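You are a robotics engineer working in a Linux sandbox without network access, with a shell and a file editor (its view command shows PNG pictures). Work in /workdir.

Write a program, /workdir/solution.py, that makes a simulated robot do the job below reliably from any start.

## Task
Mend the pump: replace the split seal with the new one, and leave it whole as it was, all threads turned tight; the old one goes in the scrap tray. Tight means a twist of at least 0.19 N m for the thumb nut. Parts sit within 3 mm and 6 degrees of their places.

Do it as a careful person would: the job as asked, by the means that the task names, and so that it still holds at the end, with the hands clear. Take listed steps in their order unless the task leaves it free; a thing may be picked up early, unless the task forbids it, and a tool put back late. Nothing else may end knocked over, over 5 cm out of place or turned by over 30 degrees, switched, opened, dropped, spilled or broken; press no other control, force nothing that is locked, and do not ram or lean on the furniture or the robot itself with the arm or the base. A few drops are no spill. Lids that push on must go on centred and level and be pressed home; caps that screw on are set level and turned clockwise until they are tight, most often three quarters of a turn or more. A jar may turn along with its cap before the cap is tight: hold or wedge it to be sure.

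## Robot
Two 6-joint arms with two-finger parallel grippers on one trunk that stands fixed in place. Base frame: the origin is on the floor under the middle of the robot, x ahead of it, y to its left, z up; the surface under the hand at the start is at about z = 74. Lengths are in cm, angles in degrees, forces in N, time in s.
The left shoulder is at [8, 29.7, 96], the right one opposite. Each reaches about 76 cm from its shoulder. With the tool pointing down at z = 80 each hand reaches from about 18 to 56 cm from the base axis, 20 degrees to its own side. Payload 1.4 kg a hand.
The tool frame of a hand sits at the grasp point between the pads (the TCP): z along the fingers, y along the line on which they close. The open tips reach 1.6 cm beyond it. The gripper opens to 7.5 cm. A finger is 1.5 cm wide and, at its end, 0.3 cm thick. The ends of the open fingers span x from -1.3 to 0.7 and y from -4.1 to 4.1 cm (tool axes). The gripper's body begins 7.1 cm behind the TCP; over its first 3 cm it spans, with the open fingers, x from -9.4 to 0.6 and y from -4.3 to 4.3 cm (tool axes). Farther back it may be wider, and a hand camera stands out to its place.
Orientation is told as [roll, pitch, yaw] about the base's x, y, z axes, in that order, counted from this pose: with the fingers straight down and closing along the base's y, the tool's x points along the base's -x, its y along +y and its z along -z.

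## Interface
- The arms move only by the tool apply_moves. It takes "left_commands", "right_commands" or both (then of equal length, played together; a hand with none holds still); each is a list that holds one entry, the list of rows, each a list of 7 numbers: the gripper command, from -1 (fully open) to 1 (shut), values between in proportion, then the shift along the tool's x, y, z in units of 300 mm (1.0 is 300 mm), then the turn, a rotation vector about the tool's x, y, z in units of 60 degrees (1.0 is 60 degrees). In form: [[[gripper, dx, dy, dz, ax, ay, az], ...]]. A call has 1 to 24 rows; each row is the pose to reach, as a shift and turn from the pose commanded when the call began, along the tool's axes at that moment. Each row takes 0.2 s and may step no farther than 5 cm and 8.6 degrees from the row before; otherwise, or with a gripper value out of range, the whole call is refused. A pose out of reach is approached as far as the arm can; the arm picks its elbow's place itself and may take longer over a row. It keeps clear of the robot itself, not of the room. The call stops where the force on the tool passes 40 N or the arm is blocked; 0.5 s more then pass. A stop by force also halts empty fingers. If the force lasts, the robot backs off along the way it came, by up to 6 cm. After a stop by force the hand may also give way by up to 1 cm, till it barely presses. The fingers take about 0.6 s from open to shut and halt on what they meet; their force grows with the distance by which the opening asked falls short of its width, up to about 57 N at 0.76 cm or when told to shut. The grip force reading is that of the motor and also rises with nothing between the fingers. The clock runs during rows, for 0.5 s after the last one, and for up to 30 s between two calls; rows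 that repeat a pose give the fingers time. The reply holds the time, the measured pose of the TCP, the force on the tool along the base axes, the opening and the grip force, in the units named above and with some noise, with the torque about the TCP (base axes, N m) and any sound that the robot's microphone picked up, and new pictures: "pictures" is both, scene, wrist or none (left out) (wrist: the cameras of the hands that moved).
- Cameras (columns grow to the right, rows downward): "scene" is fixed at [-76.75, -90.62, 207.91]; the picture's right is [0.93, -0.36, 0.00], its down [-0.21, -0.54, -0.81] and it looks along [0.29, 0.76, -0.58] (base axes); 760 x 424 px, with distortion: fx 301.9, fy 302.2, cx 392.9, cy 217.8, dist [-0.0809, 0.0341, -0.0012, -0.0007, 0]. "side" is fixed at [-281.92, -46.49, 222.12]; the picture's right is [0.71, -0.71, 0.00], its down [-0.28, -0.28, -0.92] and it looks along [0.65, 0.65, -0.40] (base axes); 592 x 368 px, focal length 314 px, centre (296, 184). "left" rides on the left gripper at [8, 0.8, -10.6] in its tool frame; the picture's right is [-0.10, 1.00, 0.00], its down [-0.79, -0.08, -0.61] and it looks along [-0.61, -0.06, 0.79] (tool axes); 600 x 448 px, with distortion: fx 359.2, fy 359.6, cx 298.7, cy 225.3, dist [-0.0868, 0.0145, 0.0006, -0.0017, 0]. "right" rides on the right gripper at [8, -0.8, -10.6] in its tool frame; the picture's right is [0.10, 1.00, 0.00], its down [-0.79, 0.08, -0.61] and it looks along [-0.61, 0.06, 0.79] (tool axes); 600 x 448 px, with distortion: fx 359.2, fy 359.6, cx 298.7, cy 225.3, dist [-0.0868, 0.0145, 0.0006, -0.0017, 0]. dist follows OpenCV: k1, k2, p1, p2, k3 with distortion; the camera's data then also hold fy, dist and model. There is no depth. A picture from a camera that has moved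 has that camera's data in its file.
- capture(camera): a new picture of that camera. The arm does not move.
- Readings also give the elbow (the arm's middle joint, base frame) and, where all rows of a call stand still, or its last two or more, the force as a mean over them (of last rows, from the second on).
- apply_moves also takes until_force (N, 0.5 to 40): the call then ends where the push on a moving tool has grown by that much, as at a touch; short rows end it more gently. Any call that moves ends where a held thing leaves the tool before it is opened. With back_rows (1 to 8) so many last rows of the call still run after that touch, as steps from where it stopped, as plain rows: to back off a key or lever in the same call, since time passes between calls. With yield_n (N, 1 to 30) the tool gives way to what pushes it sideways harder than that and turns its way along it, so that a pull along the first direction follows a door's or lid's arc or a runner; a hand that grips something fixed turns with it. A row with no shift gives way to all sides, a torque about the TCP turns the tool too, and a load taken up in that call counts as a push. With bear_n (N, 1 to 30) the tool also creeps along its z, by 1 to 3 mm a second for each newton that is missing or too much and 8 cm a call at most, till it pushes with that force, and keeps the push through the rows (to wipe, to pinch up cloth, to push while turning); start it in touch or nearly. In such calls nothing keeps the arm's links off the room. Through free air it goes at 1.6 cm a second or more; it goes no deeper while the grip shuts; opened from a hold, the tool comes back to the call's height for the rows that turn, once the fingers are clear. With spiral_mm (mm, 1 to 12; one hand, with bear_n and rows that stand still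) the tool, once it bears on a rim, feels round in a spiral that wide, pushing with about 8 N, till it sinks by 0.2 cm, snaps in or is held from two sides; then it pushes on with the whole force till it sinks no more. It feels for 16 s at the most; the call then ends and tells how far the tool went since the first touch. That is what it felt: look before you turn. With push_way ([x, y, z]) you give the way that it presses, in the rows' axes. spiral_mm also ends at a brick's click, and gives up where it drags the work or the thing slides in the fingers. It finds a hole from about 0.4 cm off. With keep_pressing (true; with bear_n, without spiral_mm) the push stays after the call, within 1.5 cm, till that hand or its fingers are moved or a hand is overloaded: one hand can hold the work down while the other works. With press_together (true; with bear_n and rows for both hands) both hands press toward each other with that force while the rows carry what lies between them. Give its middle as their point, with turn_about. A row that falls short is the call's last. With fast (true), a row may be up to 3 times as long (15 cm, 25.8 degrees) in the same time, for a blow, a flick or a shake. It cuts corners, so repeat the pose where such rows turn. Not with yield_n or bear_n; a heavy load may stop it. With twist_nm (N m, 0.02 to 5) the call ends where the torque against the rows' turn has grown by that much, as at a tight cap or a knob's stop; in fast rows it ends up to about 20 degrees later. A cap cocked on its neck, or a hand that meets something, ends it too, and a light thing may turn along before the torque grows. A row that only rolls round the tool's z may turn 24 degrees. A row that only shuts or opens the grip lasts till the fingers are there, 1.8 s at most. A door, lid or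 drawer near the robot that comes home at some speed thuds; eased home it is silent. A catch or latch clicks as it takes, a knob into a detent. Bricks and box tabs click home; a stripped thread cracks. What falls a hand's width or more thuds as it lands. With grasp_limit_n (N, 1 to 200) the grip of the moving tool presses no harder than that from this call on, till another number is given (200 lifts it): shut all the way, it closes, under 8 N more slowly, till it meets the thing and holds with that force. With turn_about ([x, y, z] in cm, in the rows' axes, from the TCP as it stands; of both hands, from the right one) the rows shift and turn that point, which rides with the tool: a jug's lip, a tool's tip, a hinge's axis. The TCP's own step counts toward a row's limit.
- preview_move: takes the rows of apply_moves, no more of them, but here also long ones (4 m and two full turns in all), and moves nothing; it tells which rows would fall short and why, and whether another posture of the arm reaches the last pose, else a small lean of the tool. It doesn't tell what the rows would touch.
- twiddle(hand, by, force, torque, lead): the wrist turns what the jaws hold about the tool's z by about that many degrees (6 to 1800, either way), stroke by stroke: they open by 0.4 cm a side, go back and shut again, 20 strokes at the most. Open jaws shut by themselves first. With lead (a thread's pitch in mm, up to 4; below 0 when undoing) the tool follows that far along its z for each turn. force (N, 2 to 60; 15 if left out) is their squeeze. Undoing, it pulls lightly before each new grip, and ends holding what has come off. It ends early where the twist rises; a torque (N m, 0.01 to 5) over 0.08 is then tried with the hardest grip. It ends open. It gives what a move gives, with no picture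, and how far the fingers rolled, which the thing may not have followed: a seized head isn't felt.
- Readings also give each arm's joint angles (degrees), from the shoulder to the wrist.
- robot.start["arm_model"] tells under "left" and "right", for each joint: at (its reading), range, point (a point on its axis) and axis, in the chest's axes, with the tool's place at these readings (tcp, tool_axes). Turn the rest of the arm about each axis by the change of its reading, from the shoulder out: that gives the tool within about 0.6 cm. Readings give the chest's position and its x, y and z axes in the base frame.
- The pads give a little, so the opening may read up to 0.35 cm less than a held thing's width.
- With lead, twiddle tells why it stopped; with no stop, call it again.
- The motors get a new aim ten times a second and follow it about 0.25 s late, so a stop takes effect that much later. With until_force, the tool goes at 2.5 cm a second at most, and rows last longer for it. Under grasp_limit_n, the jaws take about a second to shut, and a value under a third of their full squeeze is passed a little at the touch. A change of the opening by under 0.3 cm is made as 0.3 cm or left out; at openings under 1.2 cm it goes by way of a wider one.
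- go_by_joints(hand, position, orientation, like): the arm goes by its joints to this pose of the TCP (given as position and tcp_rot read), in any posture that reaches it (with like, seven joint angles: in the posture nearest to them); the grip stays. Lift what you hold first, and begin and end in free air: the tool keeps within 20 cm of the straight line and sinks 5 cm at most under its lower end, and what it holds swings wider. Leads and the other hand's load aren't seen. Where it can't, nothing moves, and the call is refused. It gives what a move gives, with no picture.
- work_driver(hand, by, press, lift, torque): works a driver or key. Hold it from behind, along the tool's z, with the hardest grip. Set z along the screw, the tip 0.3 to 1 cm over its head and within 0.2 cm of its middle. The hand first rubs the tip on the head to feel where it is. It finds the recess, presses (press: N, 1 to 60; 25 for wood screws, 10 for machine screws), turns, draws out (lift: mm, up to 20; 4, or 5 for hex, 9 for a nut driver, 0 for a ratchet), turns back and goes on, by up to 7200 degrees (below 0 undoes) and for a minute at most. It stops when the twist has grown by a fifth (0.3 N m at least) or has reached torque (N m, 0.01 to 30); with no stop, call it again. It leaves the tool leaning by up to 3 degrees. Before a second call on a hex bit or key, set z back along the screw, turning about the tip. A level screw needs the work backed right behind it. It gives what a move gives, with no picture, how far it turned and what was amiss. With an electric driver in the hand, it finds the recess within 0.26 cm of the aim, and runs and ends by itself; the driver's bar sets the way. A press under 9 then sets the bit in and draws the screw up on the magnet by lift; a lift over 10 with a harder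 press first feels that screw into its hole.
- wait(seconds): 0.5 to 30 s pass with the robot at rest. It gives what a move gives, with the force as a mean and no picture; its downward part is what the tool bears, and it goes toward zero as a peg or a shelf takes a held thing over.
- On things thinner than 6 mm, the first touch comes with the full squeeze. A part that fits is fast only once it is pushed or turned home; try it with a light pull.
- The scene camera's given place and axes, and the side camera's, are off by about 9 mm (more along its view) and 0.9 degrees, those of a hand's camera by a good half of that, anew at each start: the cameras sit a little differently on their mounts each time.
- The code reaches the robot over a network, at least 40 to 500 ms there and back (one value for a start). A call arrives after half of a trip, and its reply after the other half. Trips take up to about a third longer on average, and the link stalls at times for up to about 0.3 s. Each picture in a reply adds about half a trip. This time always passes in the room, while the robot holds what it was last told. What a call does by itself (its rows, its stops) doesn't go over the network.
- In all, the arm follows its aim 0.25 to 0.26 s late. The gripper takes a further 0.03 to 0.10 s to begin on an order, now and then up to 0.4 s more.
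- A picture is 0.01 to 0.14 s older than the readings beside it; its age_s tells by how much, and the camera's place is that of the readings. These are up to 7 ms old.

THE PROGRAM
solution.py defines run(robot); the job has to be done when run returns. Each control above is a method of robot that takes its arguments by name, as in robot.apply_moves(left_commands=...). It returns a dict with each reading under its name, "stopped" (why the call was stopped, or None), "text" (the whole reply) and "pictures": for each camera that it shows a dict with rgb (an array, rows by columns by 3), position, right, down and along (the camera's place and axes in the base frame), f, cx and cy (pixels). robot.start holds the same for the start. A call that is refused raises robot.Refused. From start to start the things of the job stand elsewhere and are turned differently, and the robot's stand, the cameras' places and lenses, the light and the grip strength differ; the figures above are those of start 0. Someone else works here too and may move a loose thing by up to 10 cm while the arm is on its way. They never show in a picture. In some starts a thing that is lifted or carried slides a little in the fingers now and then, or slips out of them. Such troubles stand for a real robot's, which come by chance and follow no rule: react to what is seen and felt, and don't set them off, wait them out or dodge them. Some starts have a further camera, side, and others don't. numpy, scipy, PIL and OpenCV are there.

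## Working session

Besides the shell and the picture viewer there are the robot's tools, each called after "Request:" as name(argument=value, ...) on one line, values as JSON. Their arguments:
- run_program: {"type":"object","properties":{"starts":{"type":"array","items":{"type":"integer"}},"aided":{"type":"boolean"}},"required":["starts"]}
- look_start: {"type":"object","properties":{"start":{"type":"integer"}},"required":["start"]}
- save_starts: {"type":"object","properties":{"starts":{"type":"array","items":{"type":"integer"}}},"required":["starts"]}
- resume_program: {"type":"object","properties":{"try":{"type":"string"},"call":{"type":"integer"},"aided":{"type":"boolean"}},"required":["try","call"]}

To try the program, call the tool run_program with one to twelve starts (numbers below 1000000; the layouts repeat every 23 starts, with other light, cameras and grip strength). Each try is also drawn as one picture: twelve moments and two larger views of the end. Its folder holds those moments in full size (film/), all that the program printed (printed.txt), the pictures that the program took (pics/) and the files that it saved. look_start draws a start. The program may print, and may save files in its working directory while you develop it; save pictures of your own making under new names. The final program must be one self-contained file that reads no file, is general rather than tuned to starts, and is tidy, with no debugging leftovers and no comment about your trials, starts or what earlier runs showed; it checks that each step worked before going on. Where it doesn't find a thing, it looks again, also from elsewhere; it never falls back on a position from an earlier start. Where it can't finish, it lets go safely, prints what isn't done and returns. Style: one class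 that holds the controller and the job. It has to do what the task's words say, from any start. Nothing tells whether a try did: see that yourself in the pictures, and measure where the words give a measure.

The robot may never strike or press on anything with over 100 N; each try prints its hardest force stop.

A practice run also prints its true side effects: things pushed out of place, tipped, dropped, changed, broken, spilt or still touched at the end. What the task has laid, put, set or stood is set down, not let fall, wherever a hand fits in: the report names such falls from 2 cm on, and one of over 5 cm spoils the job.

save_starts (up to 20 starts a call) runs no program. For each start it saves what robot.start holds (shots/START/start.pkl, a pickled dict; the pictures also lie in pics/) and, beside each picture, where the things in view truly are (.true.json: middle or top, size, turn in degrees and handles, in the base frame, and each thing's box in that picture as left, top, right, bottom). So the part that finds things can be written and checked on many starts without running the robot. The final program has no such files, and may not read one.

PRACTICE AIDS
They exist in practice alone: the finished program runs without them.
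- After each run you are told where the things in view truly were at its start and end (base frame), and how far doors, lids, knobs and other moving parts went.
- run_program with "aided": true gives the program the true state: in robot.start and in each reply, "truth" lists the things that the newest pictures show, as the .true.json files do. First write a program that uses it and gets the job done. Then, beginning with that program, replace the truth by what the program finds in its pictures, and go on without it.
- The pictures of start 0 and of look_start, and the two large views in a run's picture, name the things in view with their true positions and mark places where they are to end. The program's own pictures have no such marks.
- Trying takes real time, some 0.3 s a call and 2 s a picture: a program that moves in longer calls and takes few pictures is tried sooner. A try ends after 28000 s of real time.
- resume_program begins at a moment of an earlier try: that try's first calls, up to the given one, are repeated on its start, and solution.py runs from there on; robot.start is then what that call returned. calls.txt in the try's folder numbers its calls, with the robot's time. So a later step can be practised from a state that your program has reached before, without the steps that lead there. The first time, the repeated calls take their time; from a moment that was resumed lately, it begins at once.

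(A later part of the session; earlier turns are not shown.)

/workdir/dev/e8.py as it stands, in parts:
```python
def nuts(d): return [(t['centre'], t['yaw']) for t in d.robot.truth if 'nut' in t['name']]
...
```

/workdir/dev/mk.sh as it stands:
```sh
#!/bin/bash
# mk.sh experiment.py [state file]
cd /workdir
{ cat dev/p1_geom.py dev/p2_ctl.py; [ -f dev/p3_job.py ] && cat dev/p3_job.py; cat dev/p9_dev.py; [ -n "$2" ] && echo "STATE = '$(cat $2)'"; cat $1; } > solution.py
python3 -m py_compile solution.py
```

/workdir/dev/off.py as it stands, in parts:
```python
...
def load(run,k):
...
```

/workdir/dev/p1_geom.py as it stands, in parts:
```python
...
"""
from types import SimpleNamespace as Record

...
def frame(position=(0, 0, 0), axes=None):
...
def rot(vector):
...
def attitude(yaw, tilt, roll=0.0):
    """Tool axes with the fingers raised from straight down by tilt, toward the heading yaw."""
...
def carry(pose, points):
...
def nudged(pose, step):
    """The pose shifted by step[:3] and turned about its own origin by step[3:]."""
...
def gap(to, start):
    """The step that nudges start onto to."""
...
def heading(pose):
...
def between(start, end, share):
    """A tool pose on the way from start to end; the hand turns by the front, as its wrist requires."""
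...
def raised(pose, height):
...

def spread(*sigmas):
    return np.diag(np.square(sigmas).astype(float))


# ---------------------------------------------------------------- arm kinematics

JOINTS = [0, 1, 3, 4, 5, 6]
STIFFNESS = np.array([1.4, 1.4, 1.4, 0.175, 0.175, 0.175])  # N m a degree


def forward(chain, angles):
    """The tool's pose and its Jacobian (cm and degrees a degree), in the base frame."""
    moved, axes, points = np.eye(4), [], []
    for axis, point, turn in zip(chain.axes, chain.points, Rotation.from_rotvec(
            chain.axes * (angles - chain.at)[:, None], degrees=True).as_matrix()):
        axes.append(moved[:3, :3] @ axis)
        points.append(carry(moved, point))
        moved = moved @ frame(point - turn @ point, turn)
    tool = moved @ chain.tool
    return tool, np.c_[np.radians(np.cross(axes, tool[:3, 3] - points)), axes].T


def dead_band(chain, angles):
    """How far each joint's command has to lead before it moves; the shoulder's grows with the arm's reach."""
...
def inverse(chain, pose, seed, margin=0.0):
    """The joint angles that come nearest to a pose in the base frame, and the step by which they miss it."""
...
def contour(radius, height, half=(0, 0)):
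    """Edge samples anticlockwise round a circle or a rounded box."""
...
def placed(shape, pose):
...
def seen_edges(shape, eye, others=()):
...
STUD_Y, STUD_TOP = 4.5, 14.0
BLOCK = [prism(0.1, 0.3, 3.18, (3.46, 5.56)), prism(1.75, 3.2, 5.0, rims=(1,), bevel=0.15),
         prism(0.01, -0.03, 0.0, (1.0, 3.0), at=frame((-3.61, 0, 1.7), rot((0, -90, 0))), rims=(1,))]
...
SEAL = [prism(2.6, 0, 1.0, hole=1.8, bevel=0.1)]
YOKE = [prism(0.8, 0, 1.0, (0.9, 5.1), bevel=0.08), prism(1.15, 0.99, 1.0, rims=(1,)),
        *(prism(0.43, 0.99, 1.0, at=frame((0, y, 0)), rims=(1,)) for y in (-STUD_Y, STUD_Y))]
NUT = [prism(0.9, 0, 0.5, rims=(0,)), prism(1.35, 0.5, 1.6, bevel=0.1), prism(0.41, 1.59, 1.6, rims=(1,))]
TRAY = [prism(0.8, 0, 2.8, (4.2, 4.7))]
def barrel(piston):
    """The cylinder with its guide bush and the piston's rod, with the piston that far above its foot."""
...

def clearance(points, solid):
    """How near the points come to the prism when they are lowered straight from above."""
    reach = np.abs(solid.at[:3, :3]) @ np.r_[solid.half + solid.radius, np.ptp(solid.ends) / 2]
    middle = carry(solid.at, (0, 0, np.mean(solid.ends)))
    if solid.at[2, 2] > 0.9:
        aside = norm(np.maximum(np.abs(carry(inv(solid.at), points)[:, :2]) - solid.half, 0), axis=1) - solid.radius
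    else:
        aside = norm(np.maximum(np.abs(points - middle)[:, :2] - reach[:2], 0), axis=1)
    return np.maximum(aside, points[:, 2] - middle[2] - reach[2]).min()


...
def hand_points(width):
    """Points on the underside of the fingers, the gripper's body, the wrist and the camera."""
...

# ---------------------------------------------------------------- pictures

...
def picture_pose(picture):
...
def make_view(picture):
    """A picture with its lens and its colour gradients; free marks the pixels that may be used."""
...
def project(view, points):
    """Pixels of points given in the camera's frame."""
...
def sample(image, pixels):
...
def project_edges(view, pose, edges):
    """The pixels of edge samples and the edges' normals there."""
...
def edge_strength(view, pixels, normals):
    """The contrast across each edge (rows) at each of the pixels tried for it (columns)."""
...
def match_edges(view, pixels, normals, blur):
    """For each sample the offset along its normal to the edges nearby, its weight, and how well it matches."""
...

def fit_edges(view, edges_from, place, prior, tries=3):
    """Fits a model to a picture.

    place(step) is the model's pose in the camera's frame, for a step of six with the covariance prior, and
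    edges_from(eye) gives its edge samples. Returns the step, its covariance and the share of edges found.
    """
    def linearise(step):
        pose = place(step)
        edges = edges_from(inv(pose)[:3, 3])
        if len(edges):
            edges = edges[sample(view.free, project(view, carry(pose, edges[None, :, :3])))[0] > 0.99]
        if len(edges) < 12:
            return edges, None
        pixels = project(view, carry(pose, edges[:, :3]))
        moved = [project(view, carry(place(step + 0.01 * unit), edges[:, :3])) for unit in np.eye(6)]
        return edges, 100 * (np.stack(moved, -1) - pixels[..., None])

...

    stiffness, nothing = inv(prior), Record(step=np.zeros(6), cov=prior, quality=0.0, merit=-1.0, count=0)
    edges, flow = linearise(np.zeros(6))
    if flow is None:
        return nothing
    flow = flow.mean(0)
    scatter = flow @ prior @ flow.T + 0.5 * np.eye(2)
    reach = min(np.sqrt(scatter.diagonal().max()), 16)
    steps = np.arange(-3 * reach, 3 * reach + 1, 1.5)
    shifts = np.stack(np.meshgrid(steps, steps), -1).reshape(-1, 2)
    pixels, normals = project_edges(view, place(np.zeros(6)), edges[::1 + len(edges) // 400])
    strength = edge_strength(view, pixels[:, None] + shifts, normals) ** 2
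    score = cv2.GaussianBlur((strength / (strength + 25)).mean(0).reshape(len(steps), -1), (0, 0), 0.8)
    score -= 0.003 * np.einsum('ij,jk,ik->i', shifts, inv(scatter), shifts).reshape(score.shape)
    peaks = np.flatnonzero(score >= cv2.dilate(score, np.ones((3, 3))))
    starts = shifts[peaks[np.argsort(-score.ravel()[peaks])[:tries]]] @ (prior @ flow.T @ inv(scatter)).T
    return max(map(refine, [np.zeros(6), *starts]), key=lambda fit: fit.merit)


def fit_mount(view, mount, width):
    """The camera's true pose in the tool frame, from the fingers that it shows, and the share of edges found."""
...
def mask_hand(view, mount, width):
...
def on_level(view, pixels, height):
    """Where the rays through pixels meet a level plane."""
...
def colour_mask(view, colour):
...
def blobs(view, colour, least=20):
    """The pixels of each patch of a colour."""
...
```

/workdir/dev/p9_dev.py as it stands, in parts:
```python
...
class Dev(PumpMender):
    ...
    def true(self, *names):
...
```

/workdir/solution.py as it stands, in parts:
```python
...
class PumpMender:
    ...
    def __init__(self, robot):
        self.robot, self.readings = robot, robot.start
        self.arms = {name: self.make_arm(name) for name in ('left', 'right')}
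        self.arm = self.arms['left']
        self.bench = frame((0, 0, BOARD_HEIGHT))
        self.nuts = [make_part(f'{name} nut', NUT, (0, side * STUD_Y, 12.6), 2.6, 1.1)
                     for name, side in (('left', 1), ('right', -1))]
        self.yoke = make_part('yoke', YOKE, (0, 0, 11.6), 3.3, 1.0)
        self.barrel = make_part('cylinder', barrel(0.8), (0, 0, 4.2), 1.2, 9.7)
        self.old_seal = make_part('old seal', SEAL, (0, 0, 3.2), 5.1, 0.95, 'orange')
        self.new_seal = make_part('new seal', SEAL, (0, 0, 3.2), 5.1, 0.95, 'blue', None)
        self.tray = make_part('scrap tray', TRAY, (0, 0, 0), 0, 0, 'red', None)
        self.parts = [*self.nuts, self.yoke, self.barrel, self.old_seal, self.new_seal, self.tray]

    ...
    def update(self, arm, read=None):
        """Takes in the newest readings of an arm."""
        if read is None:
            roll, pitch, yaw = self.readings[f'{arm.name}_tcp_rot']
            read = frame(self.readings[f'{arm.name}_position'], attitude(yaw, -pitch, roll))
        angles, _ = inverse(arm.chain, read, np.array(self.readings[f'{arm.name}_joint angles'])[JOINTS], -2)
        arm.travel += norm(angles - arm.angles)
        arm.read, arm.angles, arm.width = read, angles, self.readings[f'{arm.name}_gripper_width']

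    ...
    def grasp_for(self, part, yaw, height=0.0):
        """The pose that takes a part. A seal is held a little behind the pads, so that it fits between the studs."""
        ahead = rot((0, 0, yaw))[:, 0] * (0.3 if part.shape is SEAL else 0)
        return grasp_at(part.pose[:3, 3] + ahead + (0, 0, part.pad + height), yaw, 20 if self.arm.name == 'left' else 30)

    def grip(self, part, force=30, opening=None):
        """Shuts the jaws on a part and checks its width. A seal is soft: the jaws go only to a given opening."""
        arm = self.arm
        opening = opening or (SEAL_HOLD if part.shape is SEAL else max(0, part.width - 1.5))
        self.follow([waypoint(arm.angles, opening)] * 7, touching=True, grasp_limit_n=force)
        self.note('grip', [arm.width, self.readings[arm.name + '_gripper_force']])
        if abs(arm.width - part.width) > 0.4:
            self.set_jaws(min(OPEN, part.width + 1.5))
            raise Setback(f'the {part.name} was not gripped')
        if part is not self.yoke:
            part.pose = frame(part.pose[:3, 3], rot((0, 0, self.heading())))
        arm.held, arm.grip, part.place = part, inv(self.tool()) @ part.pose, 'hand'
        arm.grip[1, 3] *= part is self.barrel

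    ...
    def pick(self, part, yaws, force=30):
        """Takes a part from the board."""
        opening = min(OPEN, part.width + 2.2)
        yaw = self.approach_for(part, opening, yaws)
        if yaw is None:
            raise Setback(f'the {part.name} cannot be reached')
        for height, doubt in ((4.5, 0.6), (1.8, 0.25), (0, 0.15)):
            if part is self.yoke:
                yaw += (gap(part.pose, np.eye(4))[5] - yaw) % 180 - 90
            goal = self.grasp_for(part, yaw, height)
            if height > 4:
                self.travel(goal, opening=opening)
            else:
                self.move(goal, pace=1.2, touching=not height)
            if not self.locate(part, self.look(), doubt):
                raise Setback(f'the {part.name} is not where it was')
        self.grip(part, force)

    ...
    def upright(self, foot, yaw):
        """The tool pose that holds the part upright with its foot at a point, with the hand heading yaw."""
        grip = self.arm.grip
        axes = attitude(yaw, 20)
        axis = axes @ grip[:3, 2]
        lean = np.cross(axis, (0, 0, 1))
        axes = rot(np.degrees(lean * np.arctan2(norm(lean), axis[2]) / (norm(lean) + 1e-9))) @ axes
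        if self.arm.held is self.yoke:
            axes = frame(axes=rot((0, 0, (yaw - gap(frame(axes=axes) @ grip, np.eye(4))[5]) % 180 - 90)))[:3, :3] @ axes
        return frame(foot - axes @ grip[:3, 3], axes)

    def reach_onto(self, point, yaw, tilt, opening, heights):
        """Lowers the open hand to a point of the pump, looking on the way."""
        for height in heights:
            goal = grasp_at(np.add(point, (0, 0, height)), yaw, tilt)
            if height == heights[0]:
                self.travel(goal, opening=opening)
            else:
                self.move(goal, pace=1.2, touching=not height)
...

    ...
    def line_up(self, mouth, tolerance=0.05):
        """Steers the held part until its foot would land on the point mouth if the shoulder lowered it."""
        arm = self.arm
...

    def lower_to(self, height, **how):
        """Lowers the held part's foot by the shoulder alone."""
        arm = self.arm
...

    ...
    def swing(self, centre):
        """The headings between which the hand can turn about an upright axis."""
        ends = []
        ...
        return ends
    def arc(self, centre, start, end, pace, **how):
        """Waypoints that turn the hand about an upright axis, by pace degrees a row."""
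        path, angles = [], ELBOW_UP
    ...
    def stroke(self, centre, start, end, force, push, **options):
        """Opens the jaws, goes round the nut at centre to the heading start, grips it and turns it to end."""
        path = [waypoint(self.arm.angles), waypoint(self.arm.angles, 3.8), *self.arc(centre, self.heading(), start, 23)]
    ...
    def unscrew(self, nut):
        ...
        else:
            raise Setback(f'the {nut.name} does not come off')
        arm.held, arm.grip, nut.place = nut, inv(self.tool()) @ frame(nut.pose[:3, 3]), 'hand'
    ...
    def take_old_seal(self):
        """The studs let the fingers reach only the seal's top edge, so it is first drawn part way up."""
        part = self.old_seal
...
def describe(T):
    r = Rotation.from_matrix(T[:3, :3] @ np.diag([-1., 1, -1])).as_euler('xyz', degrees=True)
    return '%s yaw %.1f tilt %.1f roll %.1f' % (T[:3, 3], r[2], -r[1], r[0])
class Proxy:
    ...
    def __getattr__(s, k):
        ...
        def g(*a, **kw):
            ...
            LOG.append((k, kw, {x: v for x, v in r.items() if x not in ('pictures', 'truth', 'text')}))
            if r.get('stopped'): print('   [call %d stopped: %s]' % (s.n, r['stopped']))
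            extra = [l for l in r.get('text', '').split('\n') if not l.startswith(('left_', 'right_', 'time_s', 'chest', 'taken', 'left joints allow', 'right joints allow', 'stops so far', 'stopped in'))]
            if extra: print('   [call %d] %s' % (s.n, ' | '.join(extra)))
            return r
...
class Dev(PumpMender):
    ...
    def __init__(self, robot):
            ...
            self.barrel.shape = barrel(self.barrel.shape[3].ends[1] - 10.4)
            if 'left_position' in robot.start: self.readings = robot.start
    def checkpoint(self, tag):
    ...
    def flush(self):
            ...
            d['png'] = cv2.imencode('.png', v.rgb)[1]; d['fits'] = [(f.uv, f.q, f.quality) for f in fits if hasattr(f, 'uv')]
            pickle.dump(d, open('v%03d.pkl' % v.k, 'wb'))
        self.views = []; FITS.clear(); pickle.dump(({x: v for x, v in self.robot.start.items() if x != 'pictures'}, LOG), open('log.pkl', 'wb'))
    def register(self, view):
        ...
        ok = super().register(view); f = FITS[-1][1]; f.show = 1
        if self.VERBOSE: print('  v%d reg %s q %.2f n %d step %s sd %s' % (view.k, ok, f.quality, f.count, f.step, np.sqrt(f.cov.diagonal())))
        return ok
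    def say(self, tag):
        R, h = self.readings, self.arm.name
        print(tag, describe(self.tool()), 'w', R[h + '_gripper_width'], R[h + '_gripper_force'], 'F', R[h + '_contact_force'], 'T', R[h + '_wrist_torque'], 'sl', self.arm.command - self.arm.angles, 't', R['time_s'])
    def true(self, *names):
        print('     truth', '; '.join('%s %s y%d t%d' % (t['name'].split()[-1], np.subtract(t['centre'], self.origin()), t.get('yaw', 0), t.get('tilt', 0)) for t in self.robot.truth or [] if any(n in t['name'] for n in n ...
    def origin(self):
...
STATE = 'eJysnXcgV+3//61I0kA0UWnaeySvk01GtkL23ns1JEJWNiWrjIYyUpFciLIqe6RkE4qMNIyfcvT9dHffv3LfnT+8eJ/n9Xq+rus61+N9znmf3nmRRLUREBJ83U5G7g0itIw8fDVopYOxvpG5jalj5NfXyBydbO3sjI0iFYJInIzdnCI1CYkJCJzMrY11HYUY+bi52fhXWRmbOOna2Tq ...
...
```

```bash
cd /workdir; python3 - <<'E'
import json,glob,numpy as np
for s in range(20):
    T={}
    for f in glob.glob(f'shots/{s}/pics/*.true.json'):
        for t in json.load(open(f))['things']:
            if 'centre' in t: T[t['name']]=t
    b=np.array(T['valve block']['centre']); n=np.array(T['new seal']['centre']) if 'new seal' in T else b*np.nan
    print(s,b[:2],T['valve block']['yaw'],'seal',(n-b)[:2].round(1),'L %.0f R %.0f'%(np.hypot(*(n[:2]-(8,29.7))),np.hypot(*(n[:2]-(8,-29.7)))),'tray',(np.array(T['scrap tray']['centre'])-b)[:2].round(1),T['scrap tray']['yaw'], [k for k in T if k not in ('new seal','pump cylinder','pump piston','stroke spacer','guide bush','pump yoke','thumb nut','split seal','scrap tray','valve block','service board','pump leaflet')][:6])
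E
python3 - <<'E'
import pickle,numpy as np
s=pickle.load(open('/workdir/shots/0/start.pkl','rb')); print(s['arm_model']['left']['range'], s['arm_model']['right']['range'])
E
```

```text
0 [49. 16.] -90.0 seal [  3.9 -13.2] L 52 R 55 tray [  9.  -26.5] -90.0 ['orange cloth', 'cloth tray']
1 [39. 11.] -90.0 seal [  5.6 -12.6] L 48 R 46 tray [  9.  -26.5] -90.0 ['orange cloth', 'cloth tray', 'mailer leaflet']
2 [49. 11.] -90.0 seal [  5.8 -13. ] L 57 R 54 tray [  9.  -26.5] -90.0 ['orange cloth', 'cloth tray']
3 [44.  1.] -90.0 seal [ 8.9 -4.1] L 56 R 52 tray [  9.  -26.5] -90.0 []
4 [44. 16.] -90.0 seal [11.3 -4.1] L 51 R 63 tray [  9.  -26.5] -90.0 ['orange cloth', 'cloth tray', 'mailer leaflet']
5 [49. 11.] -90.0 seal [ -0.8 -15.4] L 53 R 47 tray [  9.  -26.5] -90.0 ['orange cloth', 'cloth tray']
6 [44. 16.] -90.0 seal [  1.5 -16.9] L 48 R 47 tray [  9.  -26.5] -90.0 ['orange cloth', 'cloth tray']
7 [49.  6.] -90.0 seal [ -2.6 -15.7] L 55 R 43 tray [  9.  -26.5] -90.0 []
8 [49. 11.] -90.0 seal [ -1.2 -13.8] L 51 R 48 tray [  9.  -26.5] -90.0 ['orange cloth', 'cloth tray']
9 [44.  1.] -90.0 seal [  5.7 -14.9] L 60 R 45 tray [  9.  -26.5] -90.0 ['orange cloth', 'cloth tray']
10 [49. 21.] -90.0 seal [  9.9 -12.3] L 55 R 64 tray [  9.  -26.5] -90.0 ['orange cloth', 'cloth tray']
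11 [49. 16.] -90.0 seal [ 9.4 -4.2] L 53 R 65 tray [  9.  -26.5] -90.0 ['orange cloth', 'cloth tray']
12 [49. 21.] -90.0 seal [  2.4 -15.7] L 50 R 56 tray [  9.  -26.5] -90.0 ['orange cloth', 'cloth tray']
13 [44. 16.] -90.0 seal [  4.8 -14.7] L 50 R 51 tray [  9.  -26.5] -90.0 ['orange cloth', 'cloth tray', 'mailer leaflet']
14 [44. 21.] -90.0 seal [nan nan] L nan R nan tray [  9.  -26.5] -90.0 ['orange cloth', 'cloth tray', 'mailer leaflet']
15 [39.  6.] -90.0 seal [  0.  -16.1] L 50 R 37 tray [  9.  -26.5] -90.0 ['orange cloth']
16 [44. 16.] -90.0 seal [10.1 -7.6] L 51 R 60 tray [  9.  -26.5] -90.0 ['orange cloth', 'cloth tray', 'mailer leaflet']
17 [39.  6.] -90.0 seal [  8.8 -10.9] L 53 R 47 tray [  9.  -26.5] -90.0 ['orange cloth', 'cloth tray']
18 [44. 11.] -90.0 seal [ -2.7 -13.2] L 46 R 43 tray [  9.  -26.5] -90.0 ['orange cloth', 'cloth tray']
19 [49. 11.] -90.0 seal [  2.4 -15.9] L 56 R 50 tray [  9.  -26.5] -90.0 ['orange cloth', 'cloth tray']
[[-148.0, 173.0], [-88.0, 118.0], [0.0, 0.0], [2.0, 175.0], [-88.0, 88.0], [2.0, 178.0], [-118.0, 118.0]] [[-148.0, 173.0], [-88.0, 118.0], [0.0, 0.0], [2.0, 175.0], [-88.0, 88.0], [2.0, 178.0], [-118.0, 118.0]]
```

```bash
cd /workdir; cp dev/p1_geom.py dev/p1_v3.py; cp dev/p2_ctl.py dev/p2_v3.py; cp dev/p3_job.py dev/p3_v3.py
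python3 - <<'E'
p='dev/p1_geom.py'; s=open(p).read()
s=s.replace('''def spread(*sigmas):
    return np.diag(np.square(sigmas).astype(float))
''','''def spread(*sigmas):
    return np.diag(np.square(sigmas).astype(float))


def lever(offset, axes=np.eye(3)):
    """The matrix that makes of a step in given axes about one point the step about a point offset from it."""
    matrix = np.eye(6)
    matrix[:3, 3:] = np.radians(np.cross(np.eye(3), offset)).T
    return matrix @ np.kron(np.eye(2), axes)


def lean(pose):
    return np.degrees(np.arccos(min(pose[2, 2], 1)))


def yaw_of(pose):
    """How far a part that looks the same from both ends is turned."""
    return (np.degrees(np.arctan2(pose[1, 0], pose[0, 0])) + 90) % 180 - 90


def ahead(yaw):
    return rot((0, 0, yaw))[:, 0]
''')
s=s.replace('''def clearance(points, solid):
    """How near the points come to the prism when they are lowered straight from above."""''','''def footprint(shape):
    return np.vstack([carry(solid.at, contour(solid.radius, solid.ends[0], solid.half)[::3, :3]) for solid in shape])


def clearance(points, solid):
    """How near the points come to the prism when they are lowered straight from above."""''')
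s=s.replace('''def fit_edges(view, edges_from, place, prior, tries=3):''','''def scan_edges(view, pose, edges, reach):
    """A square of shifts up to reach pixels, and for each how well the shifted edges match the picture."""
    steps = np.arange(-reach, reach + 1, 1.5)
    shifts = np.stack(np.meshgrid(steps, steps), -1).reshape(-1, 2)
    pixels, normals = project_edges(view, pose, edges[::1 + len(edges) // 400])
    strength = edge_strength(view, pixels[:, None] + shifts, normals) ** 2
    return shifts, cv2.GaussianBlur((strength / (strength + 25)).mean(0).reshape(len(steps), -1), (0, 0), 0.8)


def unmasked(view, pose, edges):
    if not len(edges):
        return edges
    return edges[sample(view.free, project(view, carry(pose, edges[None, :, :3])))[0] > 0.99]


def fit_edges(view, edges_from, place, prior, tries=3):''')
s=s.replace('''        edges = edges_from(inv(pose)[:3, 3])
        if len(edges):
            edges = edges[sample(view.free, project(view, carry(pose, edges[None, :, :3])))[0] > 0.99]
''','''        edges = unmasked(view, pose, edges_from(inv(pose)[:3, 3]))
''')
s=s.replace('''    steps = np.arange(-3 * reach, 3 * reach + 1, 1.5)
    shifts = np.stack(np.meshgrid(steps, steps), -1).reshape(-1, 2)
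    pixels, normals = project_edges(view, place(np.zeros(6)), edges[::1 + len(edges) // 400])
    strength = edge_strength(view, pixels[:, None] + shifts, normals) ** 2
    score = cv2.GaussianBlur((strength / (strength + 25)).mean(0).reshape(len(steps), -1), (0, 0), 0.8)
''','''    shifts, score = scan_edges(view, place(np.zeros(6)), edges, 3 * reach)
''')
s+='''

def colour_share(view, colour, points):
    """The share of the points that show a colour, of those that the hand leaves free."""
    pixels = project(view, carry(inv(view.pose), points))[None]
    free = sample(view.free, pixels) > 0.99
    return (sample(colour_mask(view, colour).astype(np.float32), pixels) * free).sum() / max(free.sum(), 1)


def places_by_colour(view, colour, height, yaws):
    """Poses on the board for a thing that has a colour at some height."""
    poses = []
    for patch in sorted(blobs(view, colour), key=len)[-4:]:
        points = on_level(view, patch, height)
        poses += [frame((points.min(0) + points.max(0)) / 2 * (1, 1, 0), rot((0, 0, yaw))) for yaw in yaws]
    return poses


def places_by_edges(view, shape, yaws, others):
    """The few poses on the board, within 30 cm of the camera, at which a shape's edges match best."""
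    eye, scored = view.pose[:3, 3], []
    for x, y in np.mgrid[-18:19:3, -36:37:3].reshape(2, -1).T:
        foot = carry(inv(view.pose), (x, y, 0))
        if norm(eye[:2] - (x, y)) > 40 or norm(foot[:2]) > foot[2]:
            continue
        for yaw in yaws:
            pose = frame((x, y, 0), rot((0, 0, yaw)))
            seen = inv(view.pose) @ pose
            edges = seen_edges(shape, carry(inv(pose), eye), placed(others, inv(pose)))
            free = unmasked(view, seen, edges)
            if len(free) > max(25, 0.6 * len(edges)):
                shifts, score = scan_edges(view, seen, free, 1.6 * view.focal[0] / foot[2])
                pose[:3, 3] = on_level(view, project(view, foot) + shifts[score.argmax()], 0)[0]
                scored.append((score.max(), pose))
    return [pose for _, pose in sorted(scored, key=lambda entry: -entry[0])[:8]]
'''
s=s.replace("within 30 cm of the camera","near the camera")
open(p,'w').write(s)
E
cat > dev/p2_ctl.py <<'E'


# ---------------------------------------------------------------- the job

WORKPLACE = (41.0, 12.0, 74.8)  # where the search for the pump begins, at the height of the board
BOARD = np.array([16.0, 34.0])  # from the pump to the board's edges; the leaflet rises behind the far one
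OPEN = 7.5
PITCH, THREAD = 0.125, 0.75  # a nut's rise in one turn, and until it is free
TIGHT = 0.38  # N m as read, of which about 0.05 is the wrist's friction
PISTON_HOME, HANGING = 0.8, 2.6  # the piston above the cylinder's foot, at rest and when it carries the cylinder
SPIGOT_TOP, ROD_TOP = 5.0, 15.4
TILT = 20  # of the fingers from the vertical, so that the gripper's body clears the pump
SEAL_HOLD = 4.85  # the opening that holds a seal and leaves it nearly round
SEAL_TILT, SEAL_GRIP = 22.5, (0, -0.55, 4.3)  # with these the hand passes both studs
PAD = np.array([-0.1, 0, 0.95])  # the middle of the pads' ends, in the tool frame
ELBOW_UP = np.array([0, 30, 90, 50, 90, 0.0])


class Setback(Exception):
    """A step went wrong in a way that another attempt may mend."""


def make_part(name, shape, seat=(0, 0, 0), width=0.0, pad=0.0, spot=(0, 0), weight=0.0, colour=None, place='pump'):
    """A part that is width wide where the pads take it, pad above its foot, and is laid aside near spot.

    Its place is 'pump' (seated), 'loose' (on the pump, not seated), 'hand', 'board', 'tray' or None (unknown).
    """
    return Record(name=name, shape=shape, seat=frame(seat), pose=frame(seat), width=width, pad=pad, spot=spot,
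                  weight=weight, colour=colour, place=place)


def waypoint(angles, opening=None, push=0.0):
    """Joint angles, the jaws' opening, and an upward force through the pads (N)."""
    return Record(angles=angles, opening=opening, push=push)


def grasp_at(point, yaw, tilt=TILT):
    return frame(point, attitude(yaw, tilt)) @ frame(-PAD)


class PumpMender:
    """Drives the arms, keeps track of where the hands and the parts are, and mends the pump."""

    def __init__(self, robot):
        self.robot, self.readings = robot, robot.start
        self.arms = {name: self.make_arm(name) for name in ('left', 'right')}
        self.arm = self.arms['right']
        self.bench = frame(WORKPLACE)
        self.nuts = [make_part(f'{name} nut', NUT, (0, side * STUD_Y, 12.6), 2.6, 1.1, (-9, 24 + 3 * side))
                     for name, side in (('left', 1), ('right', -1))]
        self.yoke = make_part('yoke', YOKE, (0, 0, 11.6), 3.3, 1.0, (1, 17), 0.4)
        self.barrel = make_part('cylinder', barrel(PISTON_HOME), (0, 0, 4.2), 1.2, 9.3 + PISTON_HOME, (-8, 13), 2.8)
        self.old_seal = make_part('old seal', SEAL, (0, 0, 3.2), 5.1, 0.95, (-10, -8), colour='orange')
        self.new_seal = make_part('new seal', SEAL, (0, 0, 3.2), 5.1, 0.95, (-2, -14), colour='blue', place=None)
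        self.tray = make_part('scrap tray', TRAY, colour='red', place=None)
        self.parts = [*self.nuts, self.yoke, self.barrel, self.old_seal, self.new_seal, self.tray]

    def make_arm(self, name):
        model, chest = self.readings['arm_model'][name], np.array(self.readings['chest position'])
        axes = np.array(model['axis'])[JOINTS]
        tool = frame(chest + model['tcp'], Rotation.from_matrix(np.transpose(model['tool_axes'])).as_matrix())
        chain = Record(at=np.array(model['at'])[JOINTS], range=np.array(model['range'])[JOINTS], tool=tool,
                       points=chest + np.array(model['point'])[JOINTS], axes=axes / norm(axes, axis=1)[:, None])
        chain.range[2, 0] = 20  # the elbow is kept bent
        arm = Record(name=name, chain=chain, angles=chain.at, load=np.zeros(6), doubt=np.full(6, 0.2), travel=0.0,
                     sightings=[], opening=OPEN, held=None, grip=None, match=0.0, burden=0.0)
        self.update(arm)
        arm.command = arm.angles
        arm.given_mount = arm.mount = inv(arm.read) @ picture_pose(self.readings['pictures'][name])
        return arm

    # ------------------------------------------------------------ where the hand is

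    def update(self, arm, read=None):
        """Takes in the newest readings of an arm."""
        if read is None:
            roll, pitch, yaw = self.readings[f'{arm.name}_tcp_rot']
            read = frame(self.readings[f'{arm.name}_position'], attitude(yaw, -pitch, roll))
        angles, _ = inverse(arm.chain, read, np.array(self.readings[f'{arm.name}_joint angles'])[JOINTS], -20)
        arm.travel += norm(angles - arm.angles)
        arm.read, arm.angles, arm.width = read, angles, self.readings[f'{arm.name}_gripper_width']

    def error_sources(self, arm, angles):
        """How each lasting error (bench, joint zeros, camera mount) at its usual size shifts the tool."""
        tool, jacobian = forward(arm.chain, angles)
        return np.hstack([lever(tool[:3, 3] - WORKPLACE) * (1, 1, 0.5, 0.2, 0.2, 2),
                          jacobian * (0.5, 0.7, 0.7, 2, 2, 2), 0.4 * lever((0, 0, 0), tool[:3, :3])[:, 3:]])

    def error(self, arm, angles):
        """The step from the read to the true tool pose and its covariance, in the base frame.

        It is a regression on the sightings of the pump, in which near postures and recent ones count most.
        """
        known = sorted(arm.sightings, key=lambda s: norm(s.angles - angles) + 0.01 * (arm.travel - s.travel))[:14]
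        postures = np.array([angles, *(s.angles for s in known)])
        travels = np.array([arm.travel + norm(angles - arm.angles), *(s.travel for s in known)])
        sources = np.vstack([self.error_sources(arm, angles), *(s.sources for s in known)])
        near = np.exp(-0.5 * (norm(postures[:, None] - postures, axis=2) / 25) ** 2)
        recent = np.exp(-np.abs(travels[:, None] - travels) / 8)
        cov = (sources @ sources.T + np.kron(near, spread(0.12, 0.12, 0.12, 0.35, 0.35, 0.35))
               + np.kron(recent, spread(0.05, 0.05, 0.05, 0.15, 0.15, 0.15)))
        if not known:
            return np.zeros(6), cov
        gain = np.linalg.solve(cov[6:, 6:] + block_diag(*(s.noise for s in known)), cov[6:, :6]).T
        return gain @ np.concatenate([s.step for s in known]), cov[:6, :6] - gain @ cov[6:, :6]

    def tool(self):
        """The true pose of the working hand."""
        return inv(self.bench) @ nudged(self.arm.read, self.error(self.arm, self.arm.angles)[0])

    def pad(self):
        return carry(self.tool(), PAD)

    def held_pose(self):
        return self.tool() @ self.arm.grip

    def aim(self, goal, exact=True):
        """The joint angles that have to be read for the hand to truly be at goal."""
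        arm, goal = self.arm, self.bench @ goal
        angles, _ = inverse(arm.chain, goal, ELBOW_UP, 1.5)
        angles, miss = inverse(arm.chain, nudged(goal, -self.error(arm, angles)[0]), angles, 1.5)
        if norm(miss[:3]) > 0.6 and exact or norm(miss[:3]) > 3 or norm(miss[3:]) > (8 if exact else 25):
            raise Setback('a pose is out of reach')
        return angles

    def reaches(self, goal, arm=None):
        arm, goal = arm or self.arm, self.bench @ goal
        angles, miss = inverse(arm.chain, goal, ELBOW_UP, 5)
        if norm(miss) < 10:
            angles, miss = inverse(arm.chain, nudged(goal, -self.error(arm, angles)[0]), angles, 5)
        return norm(miss) < 0.1 and angles[2] > 28

    def bearing(self, point, arm=None):
        """The heading from an arm's shoulder to a point."""
        x, y = point[:2] - carry(inv(self.bench), (arm or self.arm).chain.points[0])[:2]
        return np.degrees(np.arctan2(y, x))

    # ------------------------------------------------------------ moving

    def follow(self, path, touching=False, **options):
        """Plays a path of waypoints with the working arm.

        A joint stays put until its command is a dead band away from it, so the command leads each joint by
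        that much the way it is to go. The joints are springs, so a push is made by leading them further.
        """
        arm, longest = self.arm, (14, 25) if options.get('fast') else (4.8, 8.4)
        target = arm.angles + arm.load
        lead, run, rows = np.zeros(6), np.zeros(6), []
        last = start = forward(arm.chain, arm.command)[0]
        for point in path:
            tool, jacobian = forward(arm.chain, point.angles)
            rise = (lever(tool[:3, :3] @ PAD) @ jacobian)[2]
            arm.load = np.degrees(rise) / 100 * (point.push + arm.burden) / STIFFNESS
            change, target = point.angles + arm.load - target, point.angles + arm.load
            run = np.where(np.abs(change) > 0.02, np.where(run * change > 0, run, 0) + change, run)
            lead = np.clip(lead + 14 * change, -1, 1)
            arm.command = np.clip(target + lead * dead_band(arm.chain, point.angles), *arm.chain.range.T)
            arm.opening = arm.opening if point.opening is None else point.opening
            step = gap(forward(arm.chain, arm.command)[0], last)
            count = 1 + int(max(norm(step[:3]) / longest[0], norm(step[3:]) / longest[1]))
            for _ in range(count):
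                last = nudged(last, step / count)
                rows.append((last, arm.opening))
        before = arm.angles
        for first in range(0, len(rows), 24):
            shifts = [(gap(inv(start) @ pose, np.eye(4)), opening) for pose, opening in rows[first:first + 24]]
            self.send([[1 - 2 * opening / OPEN, *(shift / (30, 30, 30, 60, 60, 60)).round(6).tolist()]
                       for shift, opening in shifts], options)
            start = rows[first:first + 24][-1][0]
        arm.doubt = arm.doubt + 3e-4 * norm(arm.angles - before)
        if not touching:
            self.learn_sag(run)

    def send(self, rows, options):
        """Makes one call. An early end of it, or jaws that have shut on nothing, is a setback."""
        arm = self.arm
        try:
            self.readings = self.robot.apply_moves(**{f'{arm.name}_commands': [rows]}, pictures='none', **options)
            reason = self.readings['stopped'] or 'out of reach' in self.readings['text'] and 'a pose was out of reach'
        except self.robot.Refused as refusal:
            reason = f'a move was refused: {refusal}'
        self.update(arm)
        if reason:
            arm.command, arm.load, arm.doubt = arm.angles, np.zeros(6), np.ones(6)
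        if arm.held and arm.width < arm.held.width - 0.8:
            self.lose_held()
        if reason:
            raise Setback(reason)

    def lose_held(self):
        arm, part = self.arm, self.arm.held
        part.pose, part.place, arm.held, arm.burden = self.held_pose(), None, None, 0.0
        raise Setback(f'the {part.name} slipped out of the fingers')

    def learn_sag(self, run):
        """In free air a joint that has just run far lies a dead band behind its command; the rest is sag."""
        arm = self.arm
        band, sliding = dead_band(arm.chain, arm.angles), np.abs(run) > 1
        slack, gain = arm.command - arm.load - arm.angles, sliding * arm.doubt / (arm.doubt + 0.04)
        slack = slack - gain * (slack - np.sign(run) * band)
        arm.command = arm.angles + arm.load + np.clip(slack, -band - 0.5, band + 0.5)
        arm.doubt = (1 - gain) * arm.doubt

    def move(self, *goals, pace=3.0, touching=False, **how):
        """Goes through the goals in straight lines, by pace cm a row; all but the last may be missed a little."""
        chain, path, angles = self.arm.chain, [], self.arm.angles
        for goal in goals:
            last, end = forward(chain, angles)[0], forward(chain, self.aim(goal, goal is goals[-1]))[0]
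            step = 2 * gap(between(last, end, 0.5), last)
            count = 1 + int(max(norm(step[:3]) / pace, norm(step[3:]) / min(7, 5 * pace)))
            for k in range(1, count + 1):
                angles, _ = inverse(chain, between(last, end, k / count), angles, 1.5)
                path.append(waypoint(angles, **how))
        self.follow(path + path[-1:], touching)

    def rise(self, height, pace=1.5, touching=False):
        """Lifts the hand straight up, or as nearly as it reaches."""
        angles = self.aim(raised(self.tool(), height), False)
        read = forward(self.arm.chain, angles)[0]
        self.move(inv(self.bench) @ nudged(read, self.error(self.arm, angles)[0]), pace=pace, touching=touching)

    def press(self, goal, force):
        """Pushes down on what the hand touches at goal."""
        self.follow([waypoint(self.aim(goal), push=-force)] * 3, touching=True)

    def flow(self, point):
        """How each joint shifts a point of the tool and turns the tool, for a degree."""
        tool, jacobian = forward(self.arm.chain, self.arm.angles)
        return lever((0, 0, 0), self.bench[:3, :3].T) @ lever(tool[:3, :3] @ point) @ jacobian

    def by_shoulder(self, rise, point=PAD):
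        """Joint angles that raise a point of the tool. One joint alone follows a known arc, whatever its friction."""
        return self.arm.angles + np.eye(6)[1] * rise / self.flow(point)[2, 1]

    def by_wrist(self, shift, turn=0.0, point=PAD):
        """Joint angles that shift a point of the tool sideways and turn it. The wrist makes the finest steps."""
        return self.arm.angles + np.r_[0, 0, 0, np.linalg.solve(self.flow(point)[[0, 1, 5], 3:], np.r_[shift, turn])]

    def trim(self, angles):
        """Makes a fine step in free air; what the joints miss it by is put down to sag."""
        self.follow([waypoint(angles)] * 2, touching=True)
        self.arm.command = self.arm.command - np.clip(0.5 * (angles - self.arm.angles), -0.3, 0.3)

    def set_jaws(self, opening):
        self.follow([waypoint(self.arm.angles, opening)] * 2, touching=True)

    def travel(self, goal, **how):
        """Goes to a pose over whatever stands in the way."""
        here, arm = self.tool(), self.arm
        points = hand_points(max(arm.width, how.get('opening', 0)))
        if arm.held:
            points = np.vstack([points, carry(arm.grip, footprint(arm.held.shape))])
        step = 2 * gap(between(here, goal, 0.5), here)
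        if norm(step[:2]) < 1.2 and norm(step[3:]) < 8:
            return self.move(goal, pace=2, **how)
        shares = np.linspace(0, 1, 3 + int(norm(step[:2]) + norm(step[3:]) / 4))[1:-1]
        obstacles = BLOCK + self.shapes('pump', 'loose', 'board')
        top = max(here[2, 3], goal[2, 3])
        for height in [None, *np.arange(top, top + 20, 1.5)]:
            start, end = (pose if height is None else raised(pose, height - pose[2, 3]) for pose in (here, goal))
            swept = np.vstack([carry(between(start, end, share), points) for share in shares])
            if min(clearance(swept, solid) for solid in obstacles) > 1.5:
                break
        return self.move(*([] if height is None else [start, end]), goal, pace=4, **how)

    def park(self):
        """Lifts the working hand and draws it back to its own side."""
        side = 1 if self.arm.name == 'left' else -1
        self.travel(inv(self.bench) @ frame((27, 37 * side, 99), attitude(0, 10)))

    def use(self, arm):
        if arm is not self.arm:
            self.park()
            self.arm = arm
            self.find_pump()

    # ------------------------------------------------------------ seeing

    def shapes(self, *places, but=None):
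        return [solid for part in self.parts if part.place in places and part is not but
                for solid in placed(part.shape, part.pose)]

    def shape_of(self, part):
        """A part's shape; the jaws narrow a seal along its y."""
        squashed = part is self.arm.held and part.shape is SEAL and self.arm.width < 5.02
        return placed(SEAL, np.diag([1, self.arm.width / 5.2, 1, 1])) if squashed else part.shape

    def held_shape(self):
        return placed(self.shape_of(self.arm.held), self.held_pose()) if self.arm.held else []

    def others(self, part):
        """Everything that may hide a part."""
        held = [] if part is self.arm.held else self.held_shape()
        return BLOCK + self.shapes('pump', 'loose', 'board', but=part) + held

    def snapshot(self):
        """Takes a picture. The first good one with open jaws tells where the camera sits on the hand."""
        arm = self.arm
        picture = self.robot.capture(camera=arm.name)['pictures'][arm.name]
        self.update(arm, picture_pose(picture) @ inv(arm.given_mount))
        view = make_view(picture)
        if arm.mount is arm.given_mount:
            mount, quality = fit_mount(view, arm.given_mount, arm.width)
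            arm.mount = mount if quality > 0.7 else arm.mount
        mask_hand(view, arm.mount, arm.width)
        view.pose = self.tool() @ arm.mount
        return view

    def look(self, at_pump=False):
        """Takes a picture and, where it shows the pump, learns from it where the hand truly is."""
        view = self.snapshot()
        if not self.register(view) and at_pump and not self.register(view, 10):
            raise Setback('the pump is not where it was')
        return view

    def register(self, view, doubt=2):
        """Fits the pump's model to a picture and keeps the result as a sighting."""
        arm, tool = self.arm, self.bench @ self.tool()
        shape, others = BLOCK + self.shapes('pump'), self.shapes('loose', 'board') + self.held_shape()
        prior = doubt * self.error(arm, arm.angles)[1]
        fit = fit_edges(view, lambda eye: seen_edges(shape, eye, others),
                        lambda step: inv(nudged(tool, step) @ arm.mount) @ self.bench, prior)
        if fit.count < 150 or fit.quality < (0.38 if doubt < 5 else 0.45):
            return False
        noise = inv(inv(fit.cov) - 0.99 * inv(prior))
        step = gap(nudged(tool, noise @ inv(fit.cov) @ fit.step), arm.read)
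        arm.sightings.append(Record(angles=arm.angles, travel=arm.travel, step=step, noise=noise,
                                    sources=self.error_sources(arm, arm.angles)))
        view.pose = self.tool() @ arm.mount
        return True

    def fit_shape(self, view, shape, pose, prior, others=()):
        """Fits a shape near pose; the fit gets the pose found."""
        others = placed(others, inv(pose))
        fit = fit_edges(view, lambda eye: seen_edges(shape, eye, others),
                        lambda step: inv(view.pose) @ nudged(pose, step), prior)
        fit.pose = nudged(pose, fit.step)
        return fit

    def fit_part(self, view, part, pose, prior):
        return self.fit_shape(view, self.shape_of(part), pose, prior, self.others(part))

    def look_at_held(self, at_pump=False):
        """Looks how the held part sits in the fingers and returns its pose."""
        def fit_near(grip, *sigmas):
            pose = tool @ grip
            about_pads = lever(pose[:3, 3] - carry(tool, PAD), tool[:3, :3])
            return self.fit_part(view, part, pose, about_pads @ spread(*sigmas) @ about_pads.T)

        view, arm, part = self.look(at_pump), self.arm, self.arm.held
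        tool = self.tool()
        fit = fit_near(arm.grip, 0.12, 0.08, 0.12, 1.5, 2.5, 1.5)
        if fit.quality < arm.match - 0.08:
            for turn in (0, -20, 20, -40, 40) if part.shape is SEAL else (0, -15, 15):
                other = fit_near(frame(PAD, rot((0, turn, 0))) @ frame(-PAD) @ arm.grip, 0.5, 0.1, 0.5, 2, 7, 2)
                fit = other if other.quality > fit.quality + 0.06 else fit
        if part.shape is SEAL and colour_share(view, part.colour, carry(fit.pose, contour(2.2, 1)[:, :3])) < 0.4:
            self.lose_held()
        if fit.quality > 0.3:
            arm.grip, arm.match = inv(tool) @ fit.pose, (arm.match + fit.quality) / 2
        self.note('held', np.r_[gap(self.held_pose(), np.eye(4)), fit.quality])
        return self.held_pose()

    def height_on_pump(self, part, height, doubt=0.25):
        """Looks how high a part sits on its stud or spigot, expecting it at about height."""
        guess = frame((*part.seat[:2, 3], height), part.pose[:3, :3])
        fit = self.fit_part(self.look(True), part, guess, spread(0.08, 0.08, doubt, 2, 2, 1))
        self.note(part.name, np.r_[gap(fit.pose, np.eye(4)), fit.quality])
        if fit.quality < 0.35:
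            part.place = None
            raise Setback(f'the {part.name} is not seen on the pump')
        part.pose = frame((*part.seat[:2, 3], fit.pose[2, 3]))
        return fit.pose[2, 3]

    def locate(self, part, view, doubt):
        """Looks for a part on the board, about doubt from where it was."""
        fit = self.fit_part(view, part, part.pose, spread(doubt, doubt, min(doubt, 0.4), 0.7, 0.7, 10 * doubt))
        self.note('locate ' + part.name, np.r_[gap(fit.pose, np.eye(4)), fit.quality, fit.count])
        if fit.quality < 0.38 or fit.count < 25:
            part.place = None
            raise Setback(f'the {part.name} is not where it was')
        part.pose = frame(fit.pose[:3, 3], rot((0, 0, yaw_of(fit.pose))))

    def views_of(self, point):
        """Takes pictures of a point from several sides, and then of the rest of the board."""
        rest = sorted(np.mgrid[-8:9:16, -24:25:16].reshape(2, -1).T, key=lambda other: norm(other - point[:2]))
        sides = [(point, turn) for turn in (0, -45, 45, -80)] + [(other, turn) for turn in (0, -50) for other in rest]
        for target, turn in sides:
            yaw = self.bearing(target) + turn
            poses = (grasp_at((*target[:2], 22) - back * ahead(yaw), yaw) for back in (11, 17, 23))
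            pose = next(filter(self.reaches, poses), None)
            if pose is not None:
                self.travel(pose, **({} if self.arm.held else {'opening': OPEN}))
                yield self.snapshot()

    def find_pump(self):
        """Looks for the pump and, unless it stands where it stood, sets the bench frame by it."""
        known = any(arm.sightings for arm in self.arms.values())
        shape = BLOCK + self.shapes('pump')
        colour = next((part.colour for part in self.parts if part.colour and part.place == 'pump'), None)
        for count, view in enumerate(self.views_of(np.zeros(2))):
            if self.arm.mount is self.arm.given_mount and count < 3:
                continue
            if known and self.register(view, 5):
                return
            poses = places_by_colour(view, colour, 3.8, (0, -10, 10)) if colour and count < 3 else \
                places_by_edges(view, shape, (0, -12, 12, -24, 24), [])
            fits = [self.fit_shape(view, shape, pose, spread(1, 1, 0.7, 2, 2, 3)) for pose in poses]
            best = max((fit for fit in fits if fit.count > 250), key=lambda fit: fit.quality, default=None)
            self.note('pump', np.r_[gap(best.pose, np.eye(4)), best.quality, best.count] if best else [])
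            if best and best.quality > 0.48:
                shift = frame(carry(best.pose, (0, 0, 4)) * (1, 1, 0), rot((0, 0, yaw_of(best.pose))))
                self.bench = self.bench @ shift
                for part in self.parts:
                    if part.place not in ('pump', 'loose'):
                        part.pose = inv(shift) @ part.pose
                if self.register(view):
                    return
        raise Setback('the pump was not found')

    def find(self, part):
        """Looks for a part, first where it was seen last."""
        for view in self.views_of(part.pose[:2, 3]):
            self.register(view)
            if self.spot_on_board(part, view) or self.spot_on_pump(part, view):
                return
        raise Setback(f'the {part.name} was not found')

    def spot_on_board(self, part, view):
        others = self.others(part)
        yaws = range(0, 180, 12) if part is self.yoke else (0, 30, 60, 90, 120, 150) if part is self.tray else [0]
        poses = places_by_colour(view, part.colour, part.shape[0].ends[1] / 2, yaws) if part.colour else \
            places_by_edges(view, part.shape, yaws, others)
        fits = [self.fit_part(view, part, pose, spread(0.8, 0.8, 0.5, 1, 1, 8)) for pose in poses
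                if all(np.abs(pose[:2, 3]) < BOARD + 6) and min(clearance(pose[None, :3, 3], s) for s in others) > 0.8]
        best = max((fit for fit in fits if fit.count > 50), key=lambda fit: fit.quality, default=None)
        self.note('spot ' + part.name, np.r_[gap(best.pose, np.eye(4)), best.quality, best.count] if best else [])
        if best and best.quality > 0.48:
            part.pose, part.place = frame(best.pose[:3, 3], rot((0, 0, yaw_of(best.pose)))), 'board'
        return part.place is not None

    def spot_on_pump(self, part, view):
        """Looks whether a lost part has dropped onto its stud or spigot."""
        occupied = part is self.new_seal and self.old_seal.place == 'pump'
        if part is self.tray or occupied or norm(part.pose[:2, 3] - part.seat[:2, 3]) > 2:
            return False
        fits = [self.fit_part(view, part, raised(part.seat, rise), spread(0.1, 0.1, 0.4, 3, 3, 1))
                for rise in (0, 0.8, 1.6, 2.4)]
        best = max(fits, key=lambda fit: fit.quality * (fit.count > 30))
        self.note('on pump ' + part.name, np.r_[gap(best.pose, np.eye(4)), best.quality, best.count])
        if best.quality > 0.5 and best.count > 30:
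            part.pose, part.place = frame((*part.seat[:2, 3], best.pose[2, 3])), 'loose'
        return part.place is not None
E
cat > dev/p3_job.py <<'E'

    def note(self, tag, values):
        pass

    # ------------------------------------------------------------ taking from the board and setting down

    def grasp_for(self, part, pose, yaw, tilt):
        """The pose that takes a part. A seal is held a little behind the pads, so that it fits between the studs."""
        forward_by = 0.3 if part.shape is SEAL else 0
        return grasp_at(pose[:3, 3] + forward_by * ahead(yaw) + (0, 0, part.pad), yaw, tilt)

    def approach_for(self, part, pose, arm, tilt, margin=0.1):
        """The heading from which an arm best gets at a part that stands at pose, or None."""
        if part is self.yoke:
            yaws = yaw_of(pose) + np.array([-90, 90])
        else:
            usual = self.bearing(pose[:2, 3], arm) if part.shape is SEAL else 0
            yaws = usual + np.array(sorted(range(-105, 106, 15), key=abs))
        obstacles, best = BLOCK + self.shapes('pump', 'loose', 'board', but=part), (margin, None)
        for yaw in yaws:
            goal = self.grasp_for(part, pose, yaw, tilt)
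            points = np.vstack([carry(goal, hand_points(min(OPEN, part.width + 2.2))),
                                carry(pose, footprint(part.shape))[:None if margin > 1 else 0]])
            room = min(2.0, *(clearance(points, solid) for solid in obstacles),
                       (BOARD[0] - points[:, 0] + 0.7 * points[:, 2]).min())
            if room > best[0] and self.reaches(goal, arm) and self.reaches(raised(goal, 3), arm):
                best = (room + 0.1, yaw)
        return best[1]

    def grip(self, part, force=30, opening=None):
        """Shuts the jaws on a part and checks its width. A seal is soft: the jaws go only to a given opening."""
        arm = self.arm
        opening = opening or (SEAL_HOLD if part.shape is SEAL else max(0, part.width - 1.5))
        self.follow([waypoint(arm.angles, opening)] * 7, touching=True, grasp_limit_n=force)
        if abs(arm.width - part.width) > 0.6:
            self.set_jaws(min(OPEN, part.width + 1.5))
            raise Setback(f'the {part.name} was not gripped')
        self.hold(part)

    def hold(self, part):
        arm = self.arm
        if part is not self.yoke:
            part.pose = frame(part.pose[:3, 3], rot((0, 0, heading(self.tool()))))
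        arm.held, arm.grip, part.place = part, inv(self.tool()) @ part.pose, 'hand'
        arm.grip[1, 3] -= (arm.grip @ (0, 0, part.pad, 1))[1]
        arm.burden, arm.match = part.weight, 0.65

    def release(self, place, opening):
        arm, part = self.arm, self.arm.held
        part.pose, part.place, arm.held, arm.burden = self.held_pose(), place, None, 0.0
        eased = self.by_shoulder(0.05)
        self.follow([waypoint(eased)] * 2 + [waypoint(eased, opening)] * 3, touching=True)

    def set_piston(self, height):
        """Notes that the piston stands that far above the cylinder's foot."""
        part = self.barrel
        if self.arm.held is part:
            self.arm.grip = self.arm.grip @ frame((0, 0, part.pad - 9.3 - height))
        part.shape, part.pad = barrel(height), 9.3 + height

    def pick(self, part, yaw, tilt):
        """Takes a part from the board."""
        self.travel(raised(self.grasp_for(part, part.pose, yaw, tilt), 3), opening=min(OPEN, part.width + 2.2))
        self.locate(part, self.look(), 0.8)
        for height in (1.5, 0, 0, 0):
            if part is self.yoke:
                yaw += (yaw_of(part.pose) - yaw) % 180 - 90
            self.move(raised(self.grasp_for(part, part.pose, yaw, tilt), height), pace=1.2, touching=not height)
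            self.locate(part, self.look(), 0.3 if height else 0.15)
            miss = gap(self.grasp_for(part, part.pose, yaw, tilt), self.tool())[:3]
            self.note('pick', miss)
            if not height and abs(miss @ ahead(yaw)) < 0.2 and norm(miss) < 0.4 and miss[2] > -0.25:
                break
        self.grip(part, 40 if part is self.barrel else 30)
        if part is self.barrel:
            self.set_piston(HANGING)
        self.rise(2.5 - self.held_pose()[2, 3], 1.0, touching=True)
        self.look_at_held()

    def upright(self, foot, yaw):
        """The tool pose that holds the part upright with its foot at a point, with the hand heading yaw."""
        grip, axes = self.arm.grip, attitude(yaw, TILT)
        axis = axes @ grip[:3, 2]
        turn = np.cross(axis, (0, 0, 1))
        axes = rot(np.degrees(turn * np.arctan2(norm(turn), axis[2]) / (norm(turn) + 1e-9))) @ axes
        if self.arm.held is self.yoke:
            axes = rot((0, 0, (yaw - yaw_of(axes @ grip[:3, :3])) % 180 - 90)) @ axes
        return frame(foot - axes @ grip[:3, 3], axes)

    def free_spot(self, part):
        """The clear place nearest to a part's usual one, and the heading from which to set it down there."""
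        arm, tilt = self.arm, lean(self.arm.grip @ np.diag([-1, 1, -1, 1]))
        taker, taker_tilt = (self.arms['right'], 30) if part is self.old_seal else (self.arms['left'], TILT)
        spots = part.spot + np.mgrid[-20:21:2, -20:21:2].reshape(2, -1).T
        for spot in sorted(spots[(np.abs(spots) < BOARD - 4).all(1)], key=lambda spot: norm(spot - part.spot)):
            pose = frame((*spot, 0))
            yaw = self.approach_for(part, pose, arm, tilt, 1.5)
            if yaw is not None and self.approach_for(part, pose, taker, taker_tilt, 1.5) is not None:
                return pose[:3, 3], yaw
        raise Setback(f'there is no room for the {part.name}')

    def set_down(self, foot, yaw, place, opening):
        """Lowers the held part from above the point foot until it stands, and lets go."""
        part = self.arm.held
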